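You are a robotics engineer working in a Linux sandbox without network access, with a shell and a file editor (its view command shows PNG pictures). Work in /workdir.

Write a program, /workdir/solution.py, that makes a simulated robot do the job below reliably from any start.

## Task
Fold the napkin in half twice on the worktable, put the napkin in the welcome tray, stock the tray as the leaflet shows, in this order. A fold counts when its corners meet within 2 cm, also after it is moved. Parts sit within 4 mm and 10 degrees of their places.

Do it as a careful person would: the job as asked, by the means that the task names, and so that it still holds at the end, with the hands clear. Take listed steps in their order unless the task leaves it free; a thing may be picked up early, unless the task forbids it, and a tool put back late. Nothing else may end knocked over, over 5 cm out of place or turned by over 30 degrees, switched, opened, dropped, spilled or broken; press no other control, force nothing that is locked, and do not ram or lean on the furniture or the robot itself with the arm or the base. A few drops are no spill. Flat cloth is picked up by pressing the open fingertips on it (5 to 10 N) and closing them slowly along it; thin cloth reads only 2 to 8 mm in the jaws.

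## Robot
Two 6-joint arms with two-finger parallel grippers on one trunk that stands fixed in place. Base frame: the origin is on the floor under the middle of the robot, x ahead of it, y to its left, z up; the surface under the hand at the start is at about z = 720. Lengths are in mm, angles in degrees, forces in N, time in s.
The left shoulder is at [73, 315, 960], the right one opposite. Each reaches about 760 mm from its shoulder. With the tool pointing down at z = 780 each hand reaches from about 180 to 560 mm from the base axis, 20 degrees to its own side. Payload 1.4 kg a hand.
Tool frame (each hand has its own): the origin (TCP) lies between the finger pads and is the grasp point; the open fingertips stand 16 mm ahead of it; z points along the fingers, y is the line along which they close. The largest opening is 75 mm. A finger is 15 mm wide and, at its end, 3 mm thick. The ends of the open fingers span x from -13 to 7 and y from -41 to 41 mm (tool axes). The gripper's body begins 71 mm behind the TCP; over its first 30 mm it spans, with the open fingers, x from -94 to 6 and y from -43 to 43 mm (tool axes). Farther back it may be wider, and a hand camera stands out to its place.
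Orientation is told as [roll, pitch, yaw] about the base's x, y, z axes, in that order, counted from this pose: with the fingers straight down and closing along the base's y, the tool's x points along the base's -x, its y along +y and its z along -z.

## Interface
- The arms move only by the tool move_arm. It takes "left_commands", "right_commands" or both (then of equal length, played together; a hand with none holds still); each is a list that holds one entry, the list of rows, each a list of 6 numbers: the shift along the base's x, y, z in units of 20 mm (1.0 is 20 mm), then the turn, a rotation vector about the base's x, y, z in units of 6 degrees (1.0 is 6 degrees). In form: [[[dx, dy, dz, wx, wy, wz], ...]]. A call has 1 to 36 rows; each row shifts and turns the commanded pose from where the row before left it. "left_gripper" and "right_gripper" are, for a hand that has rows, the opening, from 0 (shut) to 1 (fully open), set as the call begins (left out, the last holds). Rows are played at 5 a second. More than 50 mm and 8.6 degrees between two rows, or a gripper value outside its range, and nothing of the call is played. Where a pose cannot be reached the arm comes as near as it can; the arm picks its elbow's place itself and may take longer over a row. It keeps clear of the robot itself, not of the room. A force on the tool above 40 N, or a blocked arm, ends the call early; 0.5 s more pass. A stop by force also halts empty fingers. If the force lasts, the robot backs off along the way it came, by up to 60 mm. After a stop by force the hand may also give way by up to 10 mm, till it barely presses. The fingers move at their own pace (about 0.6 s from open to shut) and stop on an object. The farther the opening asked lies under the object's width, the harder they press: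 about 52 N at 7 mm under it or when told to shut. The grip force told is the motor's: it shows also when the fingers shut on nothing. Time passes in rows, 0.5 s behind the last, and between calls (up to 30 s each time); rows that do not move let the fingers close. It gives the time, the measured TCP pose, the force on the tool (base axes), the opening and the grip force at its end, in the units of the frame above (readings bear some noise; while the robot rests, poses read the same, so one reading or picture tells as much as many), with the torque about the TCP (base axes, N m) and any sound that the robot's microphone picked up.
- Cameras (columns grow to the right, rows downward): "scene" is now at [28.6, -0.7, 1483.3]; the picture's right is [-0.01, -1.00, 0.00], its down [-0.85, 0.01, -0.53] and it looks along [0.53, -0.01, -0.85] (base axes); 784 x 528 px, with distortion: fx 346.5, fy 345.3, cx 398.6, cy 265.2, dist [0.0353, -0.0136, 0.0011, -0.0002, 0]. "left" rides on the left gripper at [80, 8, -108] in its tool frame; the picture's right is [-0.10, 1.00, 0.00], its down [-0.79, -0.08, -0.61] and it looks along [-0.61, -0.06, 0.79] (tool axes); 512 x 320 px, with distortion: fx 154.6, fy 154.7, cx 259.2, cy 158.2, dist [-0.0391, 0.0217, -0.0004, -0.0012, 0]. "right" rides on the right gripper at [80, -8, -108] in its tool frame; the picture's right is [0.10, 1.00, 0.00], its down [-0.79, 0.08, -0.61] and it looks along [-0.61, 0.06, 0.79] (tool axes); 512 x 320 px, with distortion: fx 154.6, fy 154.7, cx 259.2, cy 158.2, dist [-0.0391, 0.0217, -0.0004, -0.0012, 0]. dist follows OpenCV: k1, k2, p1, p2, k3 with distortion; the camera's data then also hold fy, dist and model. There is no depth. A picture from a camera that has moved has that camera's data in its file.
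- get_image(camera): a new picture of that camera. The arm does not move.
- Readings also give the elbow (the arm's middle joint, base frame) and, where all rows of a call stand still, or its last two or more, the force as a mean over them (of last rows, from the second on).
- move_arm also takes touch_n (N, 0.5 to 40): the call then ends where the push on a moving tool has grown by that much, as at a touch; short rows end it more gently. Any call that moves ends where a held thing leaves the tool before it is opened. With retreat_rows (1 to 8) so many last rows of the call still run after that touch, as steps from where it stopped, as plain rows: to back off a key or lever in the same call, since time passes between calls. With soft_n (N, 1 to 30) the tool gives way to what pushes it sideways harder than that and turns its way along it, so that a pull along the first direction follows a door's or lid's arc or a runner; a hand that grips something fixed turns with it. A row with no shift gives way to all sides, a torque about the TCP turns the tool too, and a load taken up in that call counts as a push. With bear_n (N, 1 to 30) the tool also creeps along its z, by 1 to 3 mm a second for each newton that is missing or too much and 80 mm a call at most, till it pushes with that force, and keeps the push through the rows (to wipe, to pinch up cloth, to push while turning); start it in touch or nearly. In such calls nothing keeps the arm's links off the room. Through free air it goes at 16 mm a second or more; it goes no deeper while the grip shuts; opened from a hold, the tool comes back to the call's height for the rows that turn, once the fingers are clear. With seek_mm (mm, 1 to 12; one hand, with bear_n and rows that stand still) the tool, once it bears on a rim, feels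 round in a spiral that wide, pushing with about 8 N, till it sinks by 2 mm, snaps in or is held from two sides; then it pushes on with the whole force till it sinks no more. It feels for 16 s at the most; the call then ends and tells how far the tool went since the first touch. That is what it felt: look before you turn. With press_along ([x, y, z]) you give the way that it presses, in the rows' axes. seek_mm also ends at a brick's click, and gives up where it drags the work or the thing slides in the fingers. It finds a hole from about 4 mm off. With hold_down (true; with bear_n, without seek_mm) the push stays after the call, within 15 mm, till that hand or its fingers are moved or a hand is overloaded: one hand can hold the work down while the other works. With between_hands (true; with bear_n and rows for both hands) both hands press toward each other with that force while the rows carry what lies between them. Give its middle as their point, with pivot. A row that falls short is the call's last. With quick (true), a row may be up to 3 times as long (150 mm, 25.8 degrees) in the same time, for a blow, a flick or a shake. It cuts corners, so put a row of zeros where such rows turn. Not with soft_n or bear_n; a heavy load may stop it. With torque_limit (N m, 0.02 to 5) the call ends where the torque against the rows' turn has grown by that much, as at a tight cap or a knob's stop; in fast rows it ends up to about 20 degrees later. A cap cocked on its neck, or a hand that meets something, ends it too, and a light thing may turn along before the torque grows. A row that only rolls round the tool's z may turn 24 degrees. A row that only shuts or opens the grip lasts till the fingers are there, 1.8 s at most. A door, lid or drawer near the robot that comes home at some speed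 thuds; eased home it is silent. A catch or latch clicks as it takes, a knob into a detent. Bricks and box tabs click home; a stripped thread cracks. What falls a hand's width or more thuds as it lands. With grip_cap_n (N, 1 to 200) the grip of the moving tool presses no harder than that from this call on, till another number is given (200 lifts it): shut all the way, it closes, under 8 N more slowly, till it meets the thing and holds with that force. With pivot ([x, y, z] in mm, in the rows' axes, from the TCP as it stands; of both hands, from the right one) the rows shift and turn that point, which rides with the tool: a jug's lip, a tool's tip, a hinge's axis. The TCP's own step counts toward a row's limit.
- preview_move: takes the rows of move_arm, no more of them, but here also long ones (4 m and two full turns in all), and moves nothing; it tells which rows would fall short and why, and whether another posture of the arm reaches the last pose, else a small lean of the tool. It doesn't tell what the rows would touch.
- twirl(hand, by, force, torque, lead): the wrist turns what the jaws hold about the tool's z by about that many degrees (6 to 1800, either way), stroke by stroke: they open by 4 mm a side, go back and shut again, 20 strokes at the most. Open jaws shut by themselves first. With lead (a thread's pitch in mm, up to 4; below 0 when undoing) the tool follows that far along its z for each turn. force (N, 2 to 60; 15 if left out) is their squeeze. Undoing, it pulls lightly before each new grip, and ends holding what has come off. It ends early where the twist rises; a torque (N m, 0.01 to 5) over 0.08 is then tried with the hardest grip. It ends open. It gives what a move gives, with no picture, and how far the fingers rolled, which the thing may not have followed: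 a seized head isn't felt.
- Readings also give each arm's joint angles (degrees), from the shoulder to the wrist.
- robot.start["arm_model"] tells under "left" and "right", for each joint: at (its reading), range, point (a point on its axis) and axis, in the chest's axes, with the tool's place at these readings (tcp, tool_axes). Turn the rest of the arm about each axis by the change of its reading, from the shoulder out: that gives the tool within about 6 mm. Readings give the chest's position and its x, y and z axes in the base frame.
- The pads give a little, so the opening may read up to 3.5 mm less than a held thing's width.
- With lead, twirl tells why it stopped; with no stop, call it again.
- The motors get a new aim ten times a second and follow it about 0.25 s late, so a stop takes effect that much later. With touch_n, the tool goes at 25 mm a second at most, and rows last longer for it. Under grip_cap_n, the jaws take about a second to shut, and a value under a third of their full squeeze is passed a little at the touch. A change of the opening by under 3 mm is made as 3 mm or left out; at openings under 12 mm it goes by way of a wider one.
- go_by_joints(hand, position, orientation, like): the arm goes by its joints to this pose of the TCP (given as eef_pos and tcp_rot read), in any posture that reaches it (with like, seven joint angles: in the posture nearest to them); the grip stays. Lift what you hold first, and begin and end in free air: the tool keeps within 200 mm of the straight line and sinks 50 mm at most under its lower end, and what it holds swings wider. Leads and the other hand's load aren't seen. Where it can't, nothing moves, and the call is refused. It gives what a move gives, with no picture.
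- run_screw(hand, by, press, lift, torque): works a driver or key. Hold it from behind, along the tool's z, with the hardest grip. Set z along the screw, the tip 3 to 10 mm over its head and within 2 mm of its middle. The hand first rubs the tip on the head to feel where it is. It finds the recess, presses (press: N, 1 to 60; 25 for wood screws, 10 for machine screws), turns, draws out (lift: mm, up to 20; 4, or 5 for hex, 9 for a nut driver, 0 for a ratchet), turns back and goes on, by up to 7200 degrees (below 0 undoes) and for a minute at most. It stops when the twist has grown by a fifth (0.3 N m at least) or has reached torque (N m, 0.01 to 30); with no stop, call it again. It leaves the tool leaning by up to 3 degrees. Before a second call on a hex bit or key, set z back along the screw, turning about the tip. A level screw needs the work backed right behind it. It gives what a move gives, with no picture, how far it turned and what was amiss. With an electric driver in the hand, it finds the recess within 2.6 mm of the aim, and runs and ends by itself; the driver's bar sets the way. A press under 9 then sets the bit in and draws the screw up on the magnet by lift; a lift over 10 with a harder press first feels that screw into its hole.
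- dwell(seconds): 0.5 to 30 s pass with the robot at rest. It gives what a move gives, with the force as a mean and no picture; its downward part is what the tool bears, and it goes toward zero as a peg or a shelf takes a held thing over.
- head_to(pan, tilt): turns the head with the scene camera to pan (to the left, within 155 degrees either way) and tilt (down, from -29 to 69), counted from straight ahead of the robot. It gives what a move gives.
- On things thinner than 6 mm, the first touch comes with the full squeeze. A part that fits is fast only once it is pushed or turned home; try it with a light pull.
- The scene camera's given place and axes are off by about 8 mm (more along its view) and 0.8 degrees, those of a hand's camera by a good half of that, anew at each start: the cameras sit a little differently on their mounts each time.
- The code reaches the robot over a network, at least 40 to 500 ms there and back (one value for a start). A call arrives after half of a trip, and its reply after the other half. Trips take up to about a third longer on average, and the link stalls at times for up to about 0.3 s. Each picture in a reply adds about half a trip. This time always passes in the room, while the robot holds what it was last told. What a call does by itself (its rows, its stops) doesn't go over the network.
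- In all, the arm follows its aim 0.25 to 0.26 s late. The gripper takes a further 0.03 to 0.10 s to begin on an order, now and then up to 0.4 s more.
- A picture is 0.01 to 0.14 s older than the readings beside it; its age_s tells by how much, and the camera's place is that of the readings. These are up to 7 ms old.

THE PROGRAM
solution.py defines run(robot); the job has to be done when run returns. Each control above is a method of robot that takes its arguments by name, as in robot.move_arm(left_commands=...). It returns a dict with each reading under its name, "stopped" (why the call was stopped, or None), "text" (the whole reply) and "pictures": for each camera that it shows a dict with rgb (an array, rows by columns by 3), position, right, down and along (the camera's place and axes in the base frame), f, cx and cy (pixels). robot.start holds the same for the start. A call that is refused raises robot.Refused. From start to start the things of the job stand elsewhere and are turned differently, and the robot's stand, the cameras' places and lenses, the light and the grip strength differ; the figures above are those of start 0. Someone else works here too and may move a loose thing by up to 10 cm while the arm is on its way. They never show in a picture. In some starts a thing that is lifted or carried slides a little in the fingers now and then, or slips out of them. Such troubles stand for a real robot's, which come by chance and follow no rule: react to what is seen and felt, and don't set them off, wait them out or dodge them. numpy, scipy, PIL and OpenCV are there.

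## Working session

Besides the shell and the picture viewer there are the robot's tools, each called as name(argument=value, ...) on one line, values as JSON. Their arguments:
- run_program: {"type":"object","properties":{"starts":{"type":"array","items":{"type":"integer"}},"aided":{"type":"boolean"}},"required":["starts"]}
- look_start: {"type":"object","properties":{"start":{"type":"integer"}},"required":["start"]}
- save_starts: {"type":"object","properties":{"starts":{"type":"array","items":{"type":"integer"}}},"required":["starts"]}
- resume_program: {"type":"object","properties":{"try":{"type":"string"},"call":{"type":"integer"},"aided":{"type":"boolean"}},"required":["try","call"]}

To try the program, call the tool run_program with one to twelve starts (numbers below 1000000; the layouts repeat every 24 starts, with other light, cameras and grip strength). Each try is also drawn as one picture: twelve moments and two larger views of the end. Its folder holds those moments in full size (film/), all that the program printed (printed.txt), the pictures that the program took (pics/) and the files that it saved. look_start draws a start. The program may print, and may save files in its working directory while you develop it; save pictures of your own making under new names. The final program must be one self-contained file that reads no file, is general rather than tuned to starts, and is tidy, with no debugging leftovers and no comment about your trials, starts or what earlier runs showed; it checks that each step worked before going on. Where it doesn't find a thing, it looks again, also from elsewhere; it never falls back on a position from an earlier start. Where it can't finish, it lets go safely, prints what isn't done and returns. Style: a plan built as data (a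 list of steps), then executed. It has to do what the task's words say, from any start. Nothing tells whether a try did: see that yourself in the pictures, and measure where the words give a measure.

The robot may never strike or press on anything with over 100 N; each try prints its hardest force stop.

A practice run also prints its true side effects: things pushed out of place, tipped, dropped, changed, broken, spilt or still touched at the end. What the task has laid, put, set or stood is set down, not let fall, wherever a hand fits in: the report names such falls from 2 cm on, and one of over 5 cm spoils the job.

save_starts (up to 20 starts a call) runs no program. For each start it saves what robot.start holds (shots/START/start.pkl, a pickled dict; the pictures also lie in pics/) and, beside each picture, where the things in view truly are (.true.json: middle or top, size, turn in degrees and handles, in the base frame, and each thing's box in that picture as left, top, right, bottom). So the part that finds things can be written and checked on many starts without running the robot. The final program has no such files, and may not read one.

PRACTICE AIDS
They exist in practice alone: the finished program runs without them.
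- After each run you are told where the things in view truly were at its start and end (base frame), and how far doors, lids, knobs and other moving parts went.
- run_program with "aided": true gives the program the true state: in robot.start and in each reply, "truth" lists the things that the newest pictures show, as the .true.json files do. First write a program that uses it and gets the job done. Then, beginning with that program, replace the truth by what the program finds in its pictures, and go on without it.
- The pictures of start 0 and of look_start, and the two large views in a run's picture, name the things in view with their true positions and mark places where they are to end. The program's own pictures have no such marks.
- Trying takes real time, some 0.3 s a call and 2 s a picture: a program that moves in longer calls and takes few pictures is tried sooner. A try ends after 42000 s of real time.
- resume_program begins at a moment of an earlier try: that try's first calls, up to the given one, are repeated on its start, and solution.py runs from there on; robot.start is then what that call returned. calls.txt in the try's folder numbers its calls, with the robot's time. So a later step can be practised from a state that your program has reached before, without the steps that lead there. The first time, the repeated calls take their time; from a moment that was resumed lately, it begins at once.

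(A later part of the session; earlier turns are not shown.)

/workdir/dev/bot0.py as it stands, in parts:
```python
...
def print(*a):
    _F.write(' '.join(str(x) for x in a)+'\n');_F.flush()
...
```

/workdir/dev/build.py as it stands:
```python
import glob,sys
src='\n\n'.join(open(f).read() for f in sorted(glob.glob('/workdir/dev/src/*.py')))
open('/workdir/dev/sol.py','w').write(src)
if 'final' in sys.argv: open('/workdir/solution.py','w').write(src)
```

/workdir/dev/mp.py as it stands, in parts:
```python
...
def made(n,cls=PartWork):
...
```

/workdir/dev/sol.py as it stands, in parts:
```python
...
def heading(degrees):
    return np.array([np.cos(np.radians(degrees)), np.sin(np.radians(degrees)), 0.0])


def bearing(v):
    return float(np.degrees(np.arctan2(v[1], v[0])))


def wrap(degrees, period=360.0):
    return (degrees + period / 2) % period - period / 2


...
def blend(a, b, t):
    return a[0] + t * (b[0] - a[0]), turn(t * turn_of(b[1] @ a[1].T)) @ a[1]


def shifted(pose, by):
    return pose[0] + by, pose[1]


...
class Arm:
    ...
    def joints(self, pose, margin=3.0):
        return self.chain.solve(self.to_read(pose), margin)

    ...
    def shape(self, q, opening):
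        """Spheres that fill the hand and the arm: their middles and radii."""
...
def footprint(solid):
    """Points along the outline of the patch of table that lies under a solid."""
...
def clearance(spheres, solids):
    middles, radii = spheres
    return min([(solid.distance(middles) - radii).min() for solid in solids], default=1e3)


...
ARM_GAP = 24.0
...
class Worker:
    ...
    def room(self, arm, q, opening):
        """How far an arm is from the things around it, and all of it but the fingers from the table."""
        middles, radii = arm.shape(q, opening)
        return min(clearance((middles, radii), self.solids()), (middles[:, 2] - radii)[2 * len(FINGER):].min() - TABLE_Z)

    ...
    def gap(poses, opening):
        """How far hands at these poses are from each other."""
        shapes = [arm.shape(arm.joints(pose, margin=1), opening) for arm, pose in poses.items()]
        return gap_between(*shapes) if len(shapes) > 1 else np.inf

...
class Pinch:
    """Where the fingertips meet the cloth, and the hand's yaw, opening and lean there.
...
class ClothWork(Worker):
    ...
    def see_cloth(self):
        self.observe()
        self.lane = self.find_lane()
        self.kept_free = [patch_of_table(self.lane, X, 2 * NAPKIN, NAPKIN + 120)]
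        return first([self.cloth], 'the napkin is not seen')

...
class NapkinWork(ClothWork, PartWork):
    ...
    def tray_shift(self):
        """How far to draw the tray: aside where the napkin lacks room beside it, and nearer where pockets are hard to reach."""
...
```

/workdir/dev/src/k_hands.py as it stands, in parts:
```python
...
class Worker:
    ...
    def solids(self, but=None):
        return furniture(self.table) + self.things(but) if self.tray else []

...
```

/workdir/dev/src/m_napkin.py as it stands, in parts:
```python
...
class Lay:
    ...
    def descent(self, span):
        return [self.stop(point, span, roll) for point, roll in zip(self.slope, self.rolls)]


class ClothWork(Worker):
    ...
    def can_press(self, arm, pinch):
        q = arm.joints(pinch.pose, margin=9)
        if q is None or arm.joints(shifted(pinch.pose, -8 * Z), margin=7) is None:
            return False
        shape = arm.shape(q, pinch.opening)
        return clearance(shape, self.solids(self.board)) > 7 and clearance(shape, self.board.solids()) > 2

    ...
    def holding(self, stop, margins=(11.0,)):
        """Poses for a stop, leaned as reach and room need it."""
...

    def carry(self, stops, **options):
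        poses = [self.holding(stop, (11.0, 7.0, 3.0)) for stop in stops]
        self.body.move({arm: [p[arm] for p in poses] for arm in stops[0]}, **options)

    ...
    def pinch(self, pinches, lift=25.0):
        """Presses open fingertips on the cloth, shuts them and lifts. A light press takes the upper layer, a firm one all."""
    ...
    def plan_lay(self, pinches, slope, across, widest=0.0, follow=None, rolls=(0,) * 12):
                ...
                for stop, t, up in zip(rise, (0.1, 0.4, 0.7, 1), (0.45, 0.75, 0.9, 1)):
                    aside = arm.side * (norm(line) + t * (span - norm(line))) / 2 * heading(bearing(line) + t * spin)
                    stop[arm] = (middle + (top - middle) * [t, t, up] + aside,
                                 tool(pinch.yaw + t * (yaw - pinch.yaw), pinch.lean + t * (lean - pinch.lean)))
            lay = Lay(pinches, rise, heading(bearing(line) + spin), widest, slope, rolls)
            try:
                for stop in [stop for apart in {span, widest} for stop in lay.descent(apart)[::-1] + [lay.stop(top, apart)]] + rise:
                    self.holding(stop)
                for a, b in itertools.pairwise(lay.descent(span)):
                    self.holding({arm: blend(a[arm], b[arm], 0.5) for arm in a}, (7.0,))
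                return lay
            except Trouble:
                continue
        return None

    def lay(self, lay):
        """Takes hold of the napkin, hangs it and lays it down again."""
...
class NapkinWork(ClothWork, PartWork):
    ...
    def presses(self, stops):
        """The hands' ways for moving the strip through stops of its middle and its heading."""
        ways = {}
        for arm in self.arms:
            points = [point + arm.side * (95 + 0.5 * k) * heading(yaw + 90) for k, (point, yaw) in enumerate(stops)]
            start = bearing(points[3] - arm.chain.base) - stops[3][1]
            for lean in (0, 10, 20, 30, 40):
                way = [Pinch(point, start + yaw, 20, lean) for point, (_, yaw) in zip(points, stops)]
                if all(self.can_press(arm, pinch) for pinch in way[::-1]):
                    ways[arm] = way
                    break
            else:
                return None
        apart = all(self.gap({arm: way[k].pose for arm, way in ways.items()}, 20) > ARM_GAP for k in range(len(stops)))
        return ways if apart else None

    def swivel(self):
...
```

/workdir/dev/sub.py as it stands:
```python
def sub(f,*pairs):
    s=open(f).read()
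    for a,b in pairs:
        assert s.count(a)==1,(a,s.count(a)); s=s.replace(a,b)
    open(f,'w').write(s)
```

```bash
cd /workdir/dev; cat hl.py; cat t136.py; cat mn.py | head -90
```

```text
"""logging for the real flow: truth is used for the logs alone"""
from hs import *
import hs
KN={'schnapps flask':FLASK,'cranberry jam jar':CRANBERRY,'apricot jam jar':APRICOT,'little honey jar':HONEY,'pewter cup':CUP,'souvenir cow bell':BELL,'wooden heart':HEART}
OFF=np.zeros(3)
def tpart(kind,near):
    T=[t for t in STATE['truth'] or [] if KN.get(t['name']) is kind and 'centre' in t]
    return min(T,key=lambda t:norm(t['centre']+OFF-near)) if T else None
def perr(p):
    t=tpart(p.kind,p.middle)
    if not t: return '?'
    return f"{p.middle-t['centre']-OFF} tilt {np.degrees(np.arccos(clamp(p.pose[1][2,2]))):.0f}/{t['tilt']}"
def toff(kind,pocket,near):
    t=tpart(kind,near); y=truth('welcome tray')
    if not(t and y): return '?'
    T=Tray(np.array(y['centre'],float),y['yaw']); s=Tray.seat(T.rack,pocket)[0]
    return f"{np.array(t['centre'])-s-kind.height/2*Z} tilt {t['tilt']}"+(f" yaw {wrap(t['yaw']-y['yaw'],180):.0f}" if kind.slab else '')
def part_hooks(w,other=None):
    def hook(tag,*a):
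        if tag=='sight':
            p,s,v=a; log('SIGHT',p.kind.name,'err',perr(s),'moved',s.middle-p.middle,f'score {s.score:.0f} fit {s.fit:.2f}'); STATE['pics'][-1].update(parts=[s],what='sight')
        elif tag=='atpick':
            arm,pick,mv=a; STATE['mv']=mv; log('PICK',arm.name,mv.hold.kind.name,'ypl',ypl(pick.pose[1]),'w',mv.hold.width,'pad',mv.hold.pad[2],'open',pick.opening,f'cost {mv.cost:.1f}','err',arm.pose[0]-pick.pose[0],'goal',mv.goal.pocket,mv.goal.pose[0])
        elif tag=='inhand':
            h,foot,fit,v,pose,hand=a; p=replace(h,foot=foot).part_at(pose)
            log('  inhand',f'fit {fit:.2f}','shift',foot[0]-h.foot[0],'turn',np.degrees(turn_of(foot[1]@h.foot[1].T)),'err',perr(p))
            if STATE['pics'][-1]['view'] is not v: keep(v,'glance',pose=pose)
            STATE['pics'][-1].update(parts=[p],what='inhand',hold=h,hand=hand,tool=pose)
        elif tag=='level': log('  level',a[0])
        elif tag=='rack':
            r,fit,v,b=a; log('  rack',f'fit {fit:.2f}',r[0]-w.tray.rack[0],np.degrees(turn_of(r[1]@w.tray.axes.T))); STATE['pics'][-1]['view'] is v and STATE['pics'][-1].update(rack=r,seated=dict(w.seated))
        elif tag=='off': mv=STATE['mv']; log('  OFF',a[0],'true',toff(mv.hold.kind,mv.goal.pocket,a[1].pose[0]))
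        elif tag in('down','over','rim') and len(a)>1:
            f=unit(flat(-a[1][1]@a[0].camera.p)); d=a[0].pose[0]-a[1][0]; log('  '+tag.upper(),np.array([d@f,d@np.cross(Z,f),d[2]]),'F',a[0].force)
        elif tag=='set': log('  SET',a[0].hold.part_at(a[0].pose).pose[0]-a[1][0],'F',a[0].force)
        elif tag=='kept': log('  KEPT',round(angle_between(a[0].foot[1],a[1].foot[1])),a[1].foot[0]-a[0].foot[0])
        elif tag=='inpocket':
            s,seat,v,pocket=a; keep(v,'glance',what='seated',parts=[s],seat=seat,pocket=pocket,hand=w.right.own_pixels(),seated=dict(w.seated)); R=seat[1].T@s.pose[1]
            log('INPOCKET',s.kind.name,sits_in(s,seat),s.pose[0]-seat[0],f'tilt {np.degrees(np.arccos(clamp(R[2,2]))):.0f} yaw {wrap(bearing(R[:,0]),180):.0f} fit {s.fit:.2f} score {s.score:.0f} true',toff(s.kind,pocket,s.middle))
        elif tag=='seated': log('SEATED',a[0].name); dump()
        elif tag=='final': p,k=a; log('FINAL',p.kind.name,f'{p.fit:.2f} {p.score:.0f}',toff(p.kind,k,p.middle))
        elif tag=='trouble': log('TROUBLE',a[0],[l.split('in ')[-1] for l in traceback.format_exc().split('\n') if 'File' in l][-4:]); dump()
        elif other: other(tag,*a)
    sol.HOOK=hook
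_obs=Worker.observe
def obs(s):
    t0=time.process_time(); _obs(s); T=[t for t in STATE['truth'] or [] if t['name']=='worktable']
    if T: OFF[:2]=(s.table.low+s.table.high)/2-T[0]['top'][:2]
    y=truth('welcome tray'); STATE['pics'][-1].update(parts=list(map(replace,s.loose)),cloth=s.cloth,tray=s.tray)
    bad=[f'{p.kind.name[:5]} {p.score:.0f} {perr(p)}' for p in s.loose if p.score<SURE or not tpart(p.kind,p.middle) or norm(p.middle-tpart(p.kind,p.middle)['centre']-OFF)>8] if y else [f'{p.kind.name[:5]} {p.score:.0f} {p.middle}' for p in s.loose if p.score<SURE]
    log(f'OBSERVE cpu {time.process_time()-t0:.1f}',*([ 'tray',(s.tray.centre-y['centre']-OFF)[:2],round(wrap(s.tray.yaw-y['yaw']),1),y['centre'][:2],y['yaw']] if y else []),*bad)
Worker.observe=obs
hs.nap=lambda *a:None
def store(w,name):
    r=w.body.robot; w.body.robot=w.body.last=None; pickle.dump((w.__dict__,OFF),open(name+'.pkl','wb')); w.body.robot=r; log('SAVED',name,'after call',STATE['n'])
def restored(cls,robot,path):
    w=cls.__new__(cls); w.__dict__,OFF[:]=pickle.load(open(path,'rb')); w.body.robot=robot; return w
Kind.__reduce__=lambda k:(kind_named,(k.name,))
def kind_named(n): return [k for k in KN.values() if k.name==n][0]

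def nap_state():
    t=truth('napkin')
    if not t or 'own_corners' not in t: return '?'
    oc=OC(); xy=max(norm((a-b)[:2]) for a in oc for b in oc)
    return f"gaps {gaps()} xy {xy:.0f} z {(oc[:,2]-720).round().astype(int).tolist()}"
def nap_hooks(w):
    def hook(tag,*a):
        if tag=='plan':
            STATE['P']=a[0]; [p for p in STATE['pics'] if p['tag']=='scene'][-1].update(pinches=list(a[0].values())); log('PLAN',w.handlings,[(x.name[0],p.point.round(),round(p.yaw),p.lean) for x,p in a[0].items()])
        elif tag=='note': log('NOTE',a[0])
        elif tag=='stripes': STATE['stripes']=a
        elif tag=='miss':
            when,arm,pinch,miss=a; amp,patch,v=STATE['stripes']; keep(v,'stripes',what=when,patch=patch,miss=miss,pose=arm.pose,pinch=pinch,opening=arm.opening); d=nib_of(arm.pose)-pinch.point
            log(f'  MISS {when} {arm.name} op {pinch.opening} {miss:.1f} amp {amp:.2f} believed {d@heading(pinch.yaw+90):.1f} along {d@heading(pinch.yaw):.1f} z {d[2]:.1f} roll {np.degrees(arm.pose[1][2,1]):.1f}')
        elif tag in('shut','lifted') and any(p.exact for p in STATE.get('P',{}).values()): log('  ',tag,*[f'{x.name[0]} open {x.opening}' for x in STATE['P']])
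        elif tag=='did':
            STATE['pics'][-1].update(what=a[0].work.__name__,ok=a[1]); log('DID',a[0].work.__name__,a[1],nap_state()); dump()
    return hook
_see=ClothWork.see_cloth
def see_cloth(s):
    c=_see(s); STATE['pics'][-1].update(grips=list(s.grips),layers=s.layers,open_corner=s.open_corner,seen=True)
    try: m=s.measures(); log('CLOTH',f'area {c.area/NAPKIN**2:.2f} sides',m[0].round(),'blunt',m[1].round(),nap_state())
    except Exception as e: log('CLOTH',e)
    return c
ClothWork.see_cloth=see_cloth
from mp import *
import collections
n=int(sys.argv[1]); w,m=made(n,Job); w.tray=replace(w.tray,centre=w.tray.centre+w.tray_shift()); w.see_cloth(); L=w.lane
print(L,[(p.kind.name[:5],p.middle[:2],round(w.from_lane(p))) for p in sorted(w.loose,key=w.from_lane)[:4]]); taken=w.taken(); middle=np.array([w.table.low[0]+168,15,720.]); closed=X
for angle,way,x in itertools.product((60,75,90),(1,-1),(165,195)):
    r=''
    for y in range(-60,101,20):
        place,spin=np.array([w.table.low[0]+x,y,TABLE_Z]),wrap(way*angle-bearing(closed))
        stops=[(middle+t*(place-middle),bearing(closed)+t*spin) for t in np.linspace(0,1,7)]
        free=min(patch_of_table(p,heading(yaw),HALF,NAPKIN).distance(taken).min() for p,yaw in stops[:1:-1])
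        ac=HALF/2*heading(bearing(closed)+spin); r+=f' {y}:{free:.0f}'+'-a'[bool(w.abreast(w.across_strip(place+ac,place-ac),range(20,46,5)))]+'-p'[bool(w.presses(stops))]
    print(angle*way,x,r)
"""mock run of the napkin steps on the stored head pictures"""
from mp import *
def rect(end,way,long,wide):
    n=np.cross(Z,way); k=np.array([end-long*way-wide/2*n,end-wide/2*n,end+wide/2*n,end-long*way+wide/2*n,end-long*way-wide/2*n]); k[:,2]=720
    m=np.r_[0,np.cumsum(np.linalg.norm(np.diff(k,axis=0),axis=1))]; o=resampled(k,m,np.arange(0,m[-1],2))
    s,t=np.meshgrid(np.arange(-long,0,2.),np.arange(-wide/2,wide/2,2.)); s,t=s.ravel(),t.ravel(); P=at_height(end,720)+s[:,None]*way+t[:,None]*n
    return Cloth(o,np.full(len(o),np.exp(4j*np.radians(bearing(way)))),None,P,np.sin(2*np.pi*(s+long/2)/CHECK)+np.sin(2*np.pi*t/CHECK))
def one(n):
    t0=time.time()
    class J(Job):
        def lay(s,lay):
            m.held=1.5; m.cur=None; super().lay(lay); end=lay.slope[-1]; way=unit(flat(end-lay.slope[-2])); ex=next(iter(lay.pinches.values())).exact; s.note.append(f'lay{len(lay.pinches)}{"e"*ex}@{end[:2]}')
            if not ex: s.cloth=rect(end+8*way,way,285,289) if len(lay.pinches)==2 else rect(end,way,230,200)
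            else: s.cloth=rect(end+5*way,way,143,288 if s.layers==1 else 143)
        def shift_tray(s):
            sh=s.tray_shift(); m.held=RIM
            if sh.any(): so=m.solids; m.solids=lambda:[]; super().shift_tray(); m.solids=so; s.note.append(f'shift{sh[:2]} {(nib_of(s.right.pose)-s.tray.centre)[:2]}'); s.tray=replace(s.tray,centre=s.tray.centre+sh)
        def presses(s,stops): s.stops=stops; return super().presses(stops)
        def swivel(s):
            super().swivel(); p,y=s.stops[-1]; way=heading(y); way*=np.sign(way@(s.grips[0]-p)); s.cloth=rect(p+71*way,way,143,288); s.note.append(f'sw@{p[:2]} {y:.0f}')
        def put_in_tray(s):
            m.held=5; super().put_in_tray(); way=unit(flat(s.grips[0]-s.tray.bed)); s.cloth=rect(s.tray.bed+71*way,way,143,143); s.note.append('tray')
    w,m=made(n,J)
    def hook(tag,*a):
        if tag=='trouble':
            w.note.append('!'+str(a[0]))
            if len(w.note)>14: raise KeyboardInterrupt
        if tag=='did' and not a[1]: w.note.append('NO '+a[0].text)
    sol.HOOK=hook
    try: w.carry_out([replace(st,work=getattr(J,st.work.__name__)) for st in PLAN[1:8]]) 
    except (Trouble,KeyboardInterrupt) as e: w.note.append('FAIL '+str(e))
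    except Exception: w.note.append(traceback.format_exc()[-500:])
    return f'{n}: cpu {time.time()-t0:.0f} '+' | '.join(w.note)+' '+m.report()
if __name__=='__main__':
    with Pool(2) as P:
        for r in P.imap(one,[int(a) for a in sys.argv[1:]] or sorted(H)): print(r[:700],flush=True)
```

```bash
cd /workdir/dev; cat > t137.py <<'E'
from mp import *
n=int(sys.argv[1]); w,m=made(n,Job); w.tray=replace(w.tray,centre=w.tray.centre+w.tray_shift()); w.see_cloth(); L=w.lane
print(L,'board',footprint(w.board.solids()[0]).min(0),footprint(w.board.solids()[0]).max(0),'tray',footprint(w.tray.hull).min(0),footprint(w.tray.hull).max(0))
middle=np.array([w.table.low[0]+168,15,720.]); closed=X
for angle,way,x,y in [(60,1,165,20),(60,-1,165,20),(75,1,180,20),(75,-1,180,20)]:
    place,spin=np.array([w.table.low[0]+x,y,TABLE_Z]),wrap(way*angle-bearing(closed))
    stops=[(middle+t*(place-middle),bearing(closed)+t*spin) for t in np.linspace(0,1,7)]
    print(angle*way,x,y)
    for arm in w.arms:
        points=[point+arm.side*(95+0.5*k)*heading(yaw+90) for k,(point,yaw) in enumerate(stops)]
        start=bearing(points[3]-arm.chain.base)-stops[3][1]
        for lean in (0,10,20,30,40):
            r=''
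            for point,(_,yaw) in zip(points,stops):
                p=Pinch(point,start+yaw,20,lean); q=arm.joints(p.pose,margin=9)
                if q is None: r+=' ik'; continue
                if arm.joints(shifted(p.pose,-8*Z),margin=7) is None: r+=' ik2'; continue
                sh=arm.shape(q,20); r+=f' {clearance(sh,w.solids(w.board)):.0f}/{clearance(sh,w.board.solids()):.0f}'
            print('  ',arm.name,lean,round(start),r)
E
timeout 250 python t137.py 13 2>&1 | head -60; cat src/k_hands.py
```

```text
[425.  24. 720.] board [301. 187. 720.] [607. 368. 720.] tray [ 376. -507.  720.] [ 605. -151.  720.]
60 165 20
   left 0 -62  58/73 56/71 64/72 80/75 78/82 61/91 49/103
   left 10 -62  36/71 36/68 48/69 71/73 59/80 41/90 28/102
   left 20 -62  16/64 16/64 35/64 63/70 42/78 23/88 10/101
   left 30 -62  -7/41 -4/41 28/43 51/58 29/74 9/86 -5/100
   left 40 -62  -24/17 -6/17 31/23 40/46 19/69 -1/81 -15/98
   right 0 0  51/243 54/231 60/216 ik ik ik ik
   right 10 0  51/243 53/239 57/226 65/210 69/194 63/176 ik
   right 20 0  51/241 51/244 54/235 50/221 47/207 46/192 47/177
   right 30 0  50/239 49/244 50/243 31/232 23/220 22/207 23/194
   right 40 0  49/236 45/243 44/249 18/242 -2/233 -2/221 -2/208
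-60 165 20
   left 0 4  70/64 77/66 71/71 64/78 56/88 ik ik
   left 10 4  77/65 79/66 67/69 62/76 65/86 71/89 65/90
   left 20 4  72/65 71/65 52/68 40/71 39/68 49/66 55/67
   left 30 4  64/65 68/64 43/55 24/47 17/44 27/42 44/42
   left 40 4  58/65 56/52 43/34 18/24 6/18 15/17 38/17
   right 0 67  63/185 62/187 65/188 70/189 78/189 63/188 49/187
   right 10 67  57/201 57/202 60/202 65/201 62/200 43/197 28/193
   right 20 67  45/219 50/218 54/217 60/214 46/210 25/205 10/193
   right 30 67  23/237 40/235 46/231 54/226 33/220 12/212 -4/193
   right 40 67  0/255 32/251 37/245 48/238 24/228 2/215 -14/193
75 180 20
   left 0 -71  60/75 55/73 63/75 84/82 76/93 61/108 54/124
   left 10 -71  39/72 35/70 47/73 75/80 56/92 40/107 33/126
   left 20 -71  17/64 16/64 32/64 65/75 39/89 22/105 15/125
   left 30 -71  -3/41 -7/41 24/42 53/60 26/85 8/103 1/125
   left 40 -71  -6/17 -15/17 27/21 44/48 16/79 -2/98 -9/123
   right 0 -8  46/245 54/238 58/216 ik ik ik ik
   right 10 -8  49/243 54/241 60/226 69/205 58/182 ik ik
   right 20 -8  51/239 53/241 58/234 52/216 50/196 50/176 ik
   right 30 -8  52/234 51/240 49/241 30/226 25/209 25/192 27/174
   right 40 -8  53/229 49/238 42/244 10/236 0/222 -1/205 1/187
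-75 180 20
   left 0 12  61/61 75/67 66/74 ik ik ik ik
   left 10 12  68/63 80/67 74/73 72/84 67/93 ik ik
   left 20 12  73/64 80/67 59/72 50/74 57/71 61/70 55/73
   left 30 12  68/65 73/66 49/61 32/51 36/47 50/45 37/47
   left 40 12  65/66 62/64 48/42 24/28 24/22 46/20 28/21
   right 0 75  65/183 65/183 69/182 77/181 78/179 62/177 54/172
   right 10 75  59/201 59/199 63/197 72/194 59/190 42/185 33/172
   right 20 75  45/219 50/216 57/212 67/207 43/200 24/192 15/170
   right 30 75  23/238 33/234 48/228 58/220 30/210 10/194 0/168
   right 40 75  -2/256 21/251 38/242 50/231 20/216 -0/195 -10/165
# ---------------------------------------------------------------- moving about

# The point of the shut fingers that touches the table.
NIB = np.array([5.0, 0.0, 13.0])
TRAVEL_Z = 880.0
ARM_GAP = 24.0
HEAD_POSES = [(0, 58), (0, 53), (-8, 60), (8, 60)]


def nib_of(pose):
    return pose[0] + pose[1] @ NIB


def by_nib(point, R):
    return point - R @ NIB, R


class Worker:
    """The robot at its table: pictures, and ways through the room."""

    def __init__(self, robot):
        self.body = Body(robot)
        self.left, self.right = self.arms = self.body.arms
        self.head = self.table = self.tray = self.board = self.leaflet = self.cloth = None
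        self.wanted, self.loose, self.seated, self.kept_free = [], [], {}, []

    @property
    def parts(self):
        return self.loose + [Part(kind, Tray.seat(self.tray.rack, pocket)) for pocket, kind in self.seated.items()]

    def things(self, but=None):
        return [solid for thing in [self.tray, self.board, self.leaflet] + self.parts if thing is not but for solid in thing.solids()]

    def solids(self, but=None):
        return furniture(self.table) + self.things(but) if self.tray else []

    def floor(self, points):
        return np.maximum(self.board.floor(points), self.tray.floor(points))

    def covered(self, eye):
        """The cells of the map that the large things hide from a point."""
        return grow(hidden(eye, self.table, [self.tray.hull] + self.board.solids() + self.leaflet.solids()), 3)

    def other(self, arm):
        return self.right if arm is self.left else self.left

    def room(self, arm, q, opening):
        """How far an arm is from the things around it, and all of it but the fingers from the table."""
        middles, radii = arm.shape(q, opening)
        return min(clearance((middles, radii), self.solids()), (middles[:, 2] - radii)[2 * len(FINGER):].min() - TABLE_Z)

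    def leaned(self, arm, point, R, margin=7.0, least=-30, room=-1e3, opening=30.0):
        """The pose with the nib at a point, leaned outward from `R` as little as reach and room allow."""
        axis = np.cross(unit(flat(point) - arm.chain.base), Z)
        for lean in sorted(range(least, 90, 5), key=abs):
            pose = by_nib(point, turn(np.radians(lean) * axis) @ R)
            q = arm.joints(pose, margin=margin)
            if q is not None and (room < 0 or self.room(arm, q, opening) > room):
                return pose
        raise Trouble(f'the {arm.name} hand cannot reach {point.round()}')

    @staticmethod
    def gap(poses, opening):
        """How far hands at these poses are from each other."""
        shapes = [arm.shape(arm.joints(pose, margin=1), opening) for arm, pose in poses.items()]
        return gap_between(*shapes) if len(shapes) > 1 else np.inf

    def raised(self, arm, pose, by):
        for margin, room in ((5.0, 10.0), (3.0, -1e3)):
            with contextlib.suppress(Trouble):
                return self.leaned(arm, nib_of(pose) + by * Z, pose[1], margin, room=room)
        q = arm.joints(pose, -5)
        return arm.to_true(arm.chain.pose(arm.chain.nearest(arm.to_read(shifted(pose, by * Z)), arm.q if q is None else q)))

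    def tracks_apart(self, tracks):
        """Whether the arms keep clear of each other when they follow these tracks together."""
        shapes = []
        for arm in self.arms:
            track = tracks.get(arm, np.array([arm.q, arm.q]))
            marks = arm.effort(track, 40)
            shapes.append([arm.shape(q, arm.opening) for q in resampled(track, marks, np.linspace(0, marks[-1], 16))])
        gaps = [gap_between(*two) for two in zip(*shapes)]
        return min(gaps) > min(ARM_GAP + 12, gaps[0], gaps[-1]) - 4

    def way_over(self, arm, goal, aside):
        """A joint track to a pose, over everything that stands on the table, that comes in from `aside` mm to the arm's side."""
        ends = [arm.pose, goal] + [self.leaned(arm, nib_of(goal) + aside * arm.side * Y, goal[1], 3.0)] * (aside > 0)
        for extra in (0, 40, 80, 130, 180):
            start, end, *beside = [self.raised(arm, pose, max(TRAVEL_Z + extra - nib_of(pose)[2], 0)) for pose in ends]
            over = arm.along_joints(*[arm.joints(pose, margin=1) for pose in (start, *beside, end)])
            if min(clearance(arm.shape(q, FULL_OPENING), self.solids()) for q in over[min(2, len(over) - 1)::2]) > 12:
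                break
        down = [arm.joints(blend(end, goal, t), margin=1) for t in (0.5, 1)]
        return arm.along_joints(*over[1:], *[q for q in down if q is not None])

    def part_hands(self):
        """Moves the hands apart, one at a time, where they block each other."""
        for arm, attempt in itertools.product(self.arms, range(3)):
            other, moves = self.other(arm), []
            for way in map(unit, itertools.product((-1, 0, 1), (0, arm.side), (0, 1))):
                pose = shifted(arm.pose, 35 * way)
                q = arm.joints(pose)
                if q is not None and way.any() and clearance(arm.shape(q, arm.opening), self.solids()) > 3:
                    moves.append((gap_between(arm.shape(q, arm.opening), other.shape(other.q, other.opening)), q))
            for _, q in sorted(moves, key=lambda move: -move[0])[:5]:
                if not self.body.play({arm: arm.along_joints(q)}, pace=15):
                    break

    def travel(self, goals, grips=None):
        try:
            self.go_over(goals, grips)
        except Trouble:
            self.part_hands()
            self.go_over(goals, grips)

    def go_over(self, goals, grips):
        """Takes hands to poses by their joints."""
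        low = [arm for arm in goals if nib_of(arm.pose)[2] < TRAVEL_Z - 15]
        if low:
            self.body.move({arm: [self.raised(arm, arm.pose, TRAVEL_Z - nib_of(arm.pose)[2])] for arm in low}, rest=0)
        for aside in (0, 80, 160):
            tracks = {arm: self.way_over(arm, goal, aside) for arm, goal in goals.items()}
            if self.tracks_apart(tracks):
                return self.body.follow(tracks, pace=40, grips=grips)
            for a, b in itertools.permutations(goals, 2):
                if self.tracks_apart({a: tracks[a]}) and self.tracks_apart({a: tracks[a][[-1, -1]], b: tracks[b]}):
                    for arm in (a, b):
                        self.body.follow({arm: tracks[arm]}, pace=40, grips=grips)
                    return None
        self.body.move({arm: [self.leaned(arm, nib_of(arm.pose) + 120 * arm.side * Y, arm.pose[1], 3.0)] for arm in goals})
        self.body.follow({arm: self.way_over(arm, goal, 160) for arm, goal in goals.items()}, pace=40, grips=grips)

    @staticmethod
    def parking(*arms):
        """The goals that take hands out of the head's view of the table."""
        goals = {arm: (np.array([150, arm.side * 555, 1000.0]), tool(arm.side * 70, 10)) for arm in arms}
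        return {arm: goal for arm, goal in goals.items() if norm(goal[0] - arm.pose[0]) > 40}

    def park(self):
        if self.parking(*self.arms):
            self.travel(self.parking(*self.arms))

    def overview(self):
        return self.body.picture('scene').placed(self.head.p, self.head.R)

    def look(self, arm):
        return self.body.look(arm, self.table, self.covered(arm.view_from(arm.pose, arm.camera).p))

    def glance(self, arm):
        """A hand's picture as seen from where the hand is believed to be."""
        return arm.view_from(arm.pose, self.body.picture(arm.name))

    def survey(self, kinds):
        """Maps the table, finds the things on it, and lets the arms learn where they truly are."""
        self.wanted = list(kinds)
        self.park()
        for (pan, tilt), slack in itertools.product(HEAD_POSES, (80, 50, 120)):
            try:
                self.body.call('head_to', pan=pan, tilt=tilt)
                self.head, middle = level_on_table(self.body.picture('scene'), slack)
                self.table = TableMap(middle)
                self.table.add(self.head, self.table.known)
                self.find_large_things(self.head)
                break
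            except Trouble as trouble:
                complaint = trouble
        else:
            raise complaint
        self.table.known &= ~self.covered(self.head.p)
        self.observe()
        middle = self.cloth.middle if self.cloth else np.r_[self.table.low[0] + 200, 0, 0]
        for back, aside, heights, yaw in ((90, 135, [900], 25), (40, 135, [890], -10), (100, 125, [800, 840, 890], -20)):
            goals = {}
            for arm, z in itertools.product(self.arms, heights):
                if arm not in goals or self.room(arm, arm.joints(goals[arm]), FULL_OPENING) < 25:
                    goals[arm] = self.leaned(arm, at_height(middle + [-back, arm.side * aside, 0], z), tool(-arm.side * yaw))
            self.travel(goals)
            for arm in self.arms:
                self.look(arm)

    def find_large_things(self, view):
        behind = np.any([np.zeros(view.rgb.shape[:2], bool)] + [part.pixels(view) for part in self.parts], axis=0)
        leaflet = Leaflet.find(Votes(view, self.table), self.table, self.leaflet, behind)
        votes = Votes(view, self.table, ignored=silhouette(view, leaflet.solids()))
        self.leaflet, self.board, self.tray = leaflet, Board.find(votes, self.table, self.board, behind), Tray.find(votes, self.table, self.tray, behind)

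    def observe(self):
        """Parks the hands and brings what is known of the things up to date with a head picture."""
        self.park()
        view = self.overview()
        self.find_large_things(view)
        self.table.add(view, self.covered(view.p))
        self.cloth = self.cloth_in(view)
        ignored = grow(silhouette(view, self.leaflet.solids()), 1)
        for part in self.parts[len(self.loose):]:
            ignored |= grow(part.pixels(view), 1)
        if self.cloth:
            ignored |= grow(cv2.fillPoly(np.zeros(ignored.shape, np.uint8), [np.round(view.project(self.cloth.outline)).astype(np.int32)], 1), 2)
        felt, known = grow(silhouette(view, self.board.solids()), 1), self.loose
        for mask in (ignored | silhouette(view, [self.tray.hull]), ignored):
            self.loose = find_parts(Votes(view, self.table, 22, mask, felt), self.table, self.floor, self.wanted, known)
            if self.cloth and self.tray.hull.distance(self.cloth.middle) > 0 or all(part.score > SURE / 2 for part in self.loose):
                break
        self.cloth = self.cloth_in(view)

    def cloth_in(self, view):
        ignored = grow(hidden(view.p, self.table, self.things(self.tray)), 1)
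        cloth = find_cloth(view, self.table, ignored, TABLE_Z + 3)
        return find_cloth(view, self.table, ignored, BED_Z + 3) if cloth and self.tray.hull.distance(cloth.middle + Z) < 0 else cloth
```

```bash
cd /workdir/dev; cp -r src src_old15; python - <<'E'
from sub import sub
sub('src/m_napkin.py',('''        ways = {}
        for arm in self.arms:
            points = [point + arm.side * (95 + 0.5 * k) * heading(yaw + 90) for k, (point, yaw) in enumerate(stops)]
            start = bearing(points[3] - arm.chain.base) - stops[3][1]
            for lean in (0, 10, 20, 30, 40):
                way = [Pinch(point, start + yaw, 20, lean) for point, (_, yaw) in zip(points, stops)]
                if all(self.can_press(arm, pinch) for pinch in way[::-1]):
                    ways[arm] = way
                    break
            else:
                return None
        apart = all(self.gap({arm: way[k].pose for arm, way in ways.items()}, 20) > ARM_GAP for k in range(len(stops)))
        return ways if apart else None
''','''        def ways(arm):
            points = [point + arm.side * (95 + 0.5 * k) * heading(yaw + 90) for k, (point, yaw) in enumerate(stops)]
            start = bearing(points[3] - arm.chain.base) - stops[3][1]
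            for change, lean in itertools.product((0, -20 * arm.side), (0, 10, 20, 30, 40)):
                way = [Pinch(point, start + change + yaw, 20, lean) for point, (_, yaw) in zip(points, stops)]
                if all(self.can_press(arm, pinch) for pinch in way[::-1]):
                    yield way, [arm.shape(arm.joints(pinch.pose), 20) for pinch in way]

        for choice in sorted(itertools.product(*map(ways, self.arms)), key=lambda choice: sum(way[0].lean for way, _ in choice)):
            both, shapes = zip(*choice)
            if min(map(gap_between, *shapes)) > ARM_GAP:
                return dict(zip(self.arms, both))
        return None
'''),
('''                for a, b in itertools.pairwise(lay.descent(span)):
                    self.holding({arm: blend(a[arm], b[arm], 0.5) for arm in a}, (7.0,))
                return lay
''','''                if all(self.clear_between(a, b) for a, b in itertools.pairwise(map(self.holding, lay.descent(span)))):
                    return lay
'''),
('''    def carry(self, stops, **options):''','''    def clear_between(self, start, end):
        """Whether the arms have room on the straight way between two sets of poses."""
        for t in (0.5, 0.25, 0.75):
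            poses = {arm: blend(start[arm], end[arm], t) for arm in start}
            joints = {arm: arm.joints(pose, margin=5) for arm, pose in poses.items()}
            if any(q is None or self.room(arm, q, 4.0) < 5 for arm, q in joints.items()) or self.gap(poses, 5) < ARM_GAP - 6:
                return False
        return True

    def carry(self, stops, **options):'''))
E
python build.py; timeout 570 python mn.py 13 1 11 12 7 6 20 14 16 2>&1 | cut -c1-420
```

```text
13: cpu 13 shift[ -0. -38.] [-341. -261.] | lay2@[563.  24.] | lay2e@[492.  15.] | sw@[437.  40.] -95 | honey:l0>S c0 | lay2e@[467.   0.] | tray gap 6 ['fore', 'fore', array([ 406.,  119., 1051.]), 'swivel:2918', 'let_go:2564', 'move:722', 'follow:710'] room 0 (right cam vs 0@[-57.   0. 736.] nib [321.  10. 693.] in ['carry_out', 'napkin_step', 'swivel', 'move']) j3 35 short 0 t 282
1: cpu 12 lay2@[566. -40.] | lay2e@[495. -45.] | sw@[425. -40.] 95 | lay2e@[435.   0.] | tray gap 24 ['finger', 'body', array([539., -59., 890.]), 'approach:2495', 'hover:2501', 'move:722', 'follow:710'] room -3 (left cam vs 14@[368. 154. 770.] nib [390.  42. 683.] in ['carry_out', 'napkin_step', 'fold_again', 'lay']) j3 36 short 0 t 232
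11: cpu 14 shift[ -0. -38.] [-330. -198.] | apric~:l-40>S c3 | lay2@[575. -24.] | lay2e@[504. -20.] | sw@[434. -40.] 95 | lay2e@[479.  15.] | tray gap 33  room 2 (left finger vs 18@[319. 399. 744.] nib [314. 402. 762.] in ['make', 'set_down', 'release', 'move']) j3 40 short 0 t 295
12: cpu 13 shift[ -0. -38.] [-335. -332.] | cranb~:l30>L c3 | lay2@[616. 112.] | lay2e@[545. 105.] | sw@[475. 100.] -95 | lay2e@[520.  30.] | tray gap 18 ['fore', 'mot', array([ 436.,  190., 1151.]), 'travel:1718', 'go_over:1727', 'move:722', 'follow:710'] room -5 (left cam vs 17@[477. 337. 777.] nib [447. 186. 683.] in ['fold_again', 'lay', 'pinch', 'move']) j3 35 short 0 t 288
7: cpu 14 shift[-33.  19.] [-421.   22.] | apric~:l-34>S c4 | lay2@[616. -96.] | lay2e@[545. -85.] | sw@[475. -80.] 95 | lay2e@[520. -15.] | tray gap 21 ['mot', 'fore', array([ 398., -111., 1070.]), 'travel:1718', 'go_over:1727', 'move:722', 'follow:710'] room 8  j3 36 short 0 t 293
6: cpu 13 shift[ 10. -37.] [-350. -258.] | apric~:l-40>S c3 | lay2@[622.  64.] | lay2e@[551.  55.] | sw@[481.  40.] -95 | lay2e@[491.   0.] | tray gap 21 ['body', 'finger', array([555.,  56., 845.]), 'lay:2617', 'pinch:2548', 'move:722', 'follow:710'] room 5  j3 36 short 0 t 293
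20: cpu 15 shift[-33. -19.] [-412. -129.] | cranb~:r42>S c11 | lay2@[614. -80.] | lay2e@[543. -70.] | sw@[ 473. -100.] 95 | lay2e@[ 483. -115.] | tray gap 18 ['mot', 'fore', array([ 396., -137., 1070.]), 'travel:1718', 'go_over:1727', 'move:722', 'follow:710'] room 6  j3 36 short 0 t 285
14: cpu 15 lay2@[558.   4.] | lay2e@[445.   0.] | sw@[420.   0.] 95 | lay2e@[420.   0.] | tray gap 23 ['cam', 'finger', array([389.,  97., 953.]), 'approach:2490', 'travel:1718', 'go_over:1731', 'follow:710'] room 2 (left cam vs 0@[-57.   0. 736.] nib [305.  33. 700.] in ['carry_out', 'napkin_step', 'swivel', 'move']) j3 36 short 0 t 234
16: cpu 14 lay2@[558.   0.] | lay2e@[445.   0.] | sw@[420.   0.] 95 | lay2e@[420.   0.] | tray gap 23 ['body', 'finger', array([483.,  56., 845.]), 'lay:2617', 'pinch:2548', 'move:722', 'follow:710'] room 2 (left cam vs 0@[-57.   0. 736.] nib [305.  33. 700.] in ['carry_out', 'napkin_step', 'swivel', 'move']) j3 39 short 0 t 227
```

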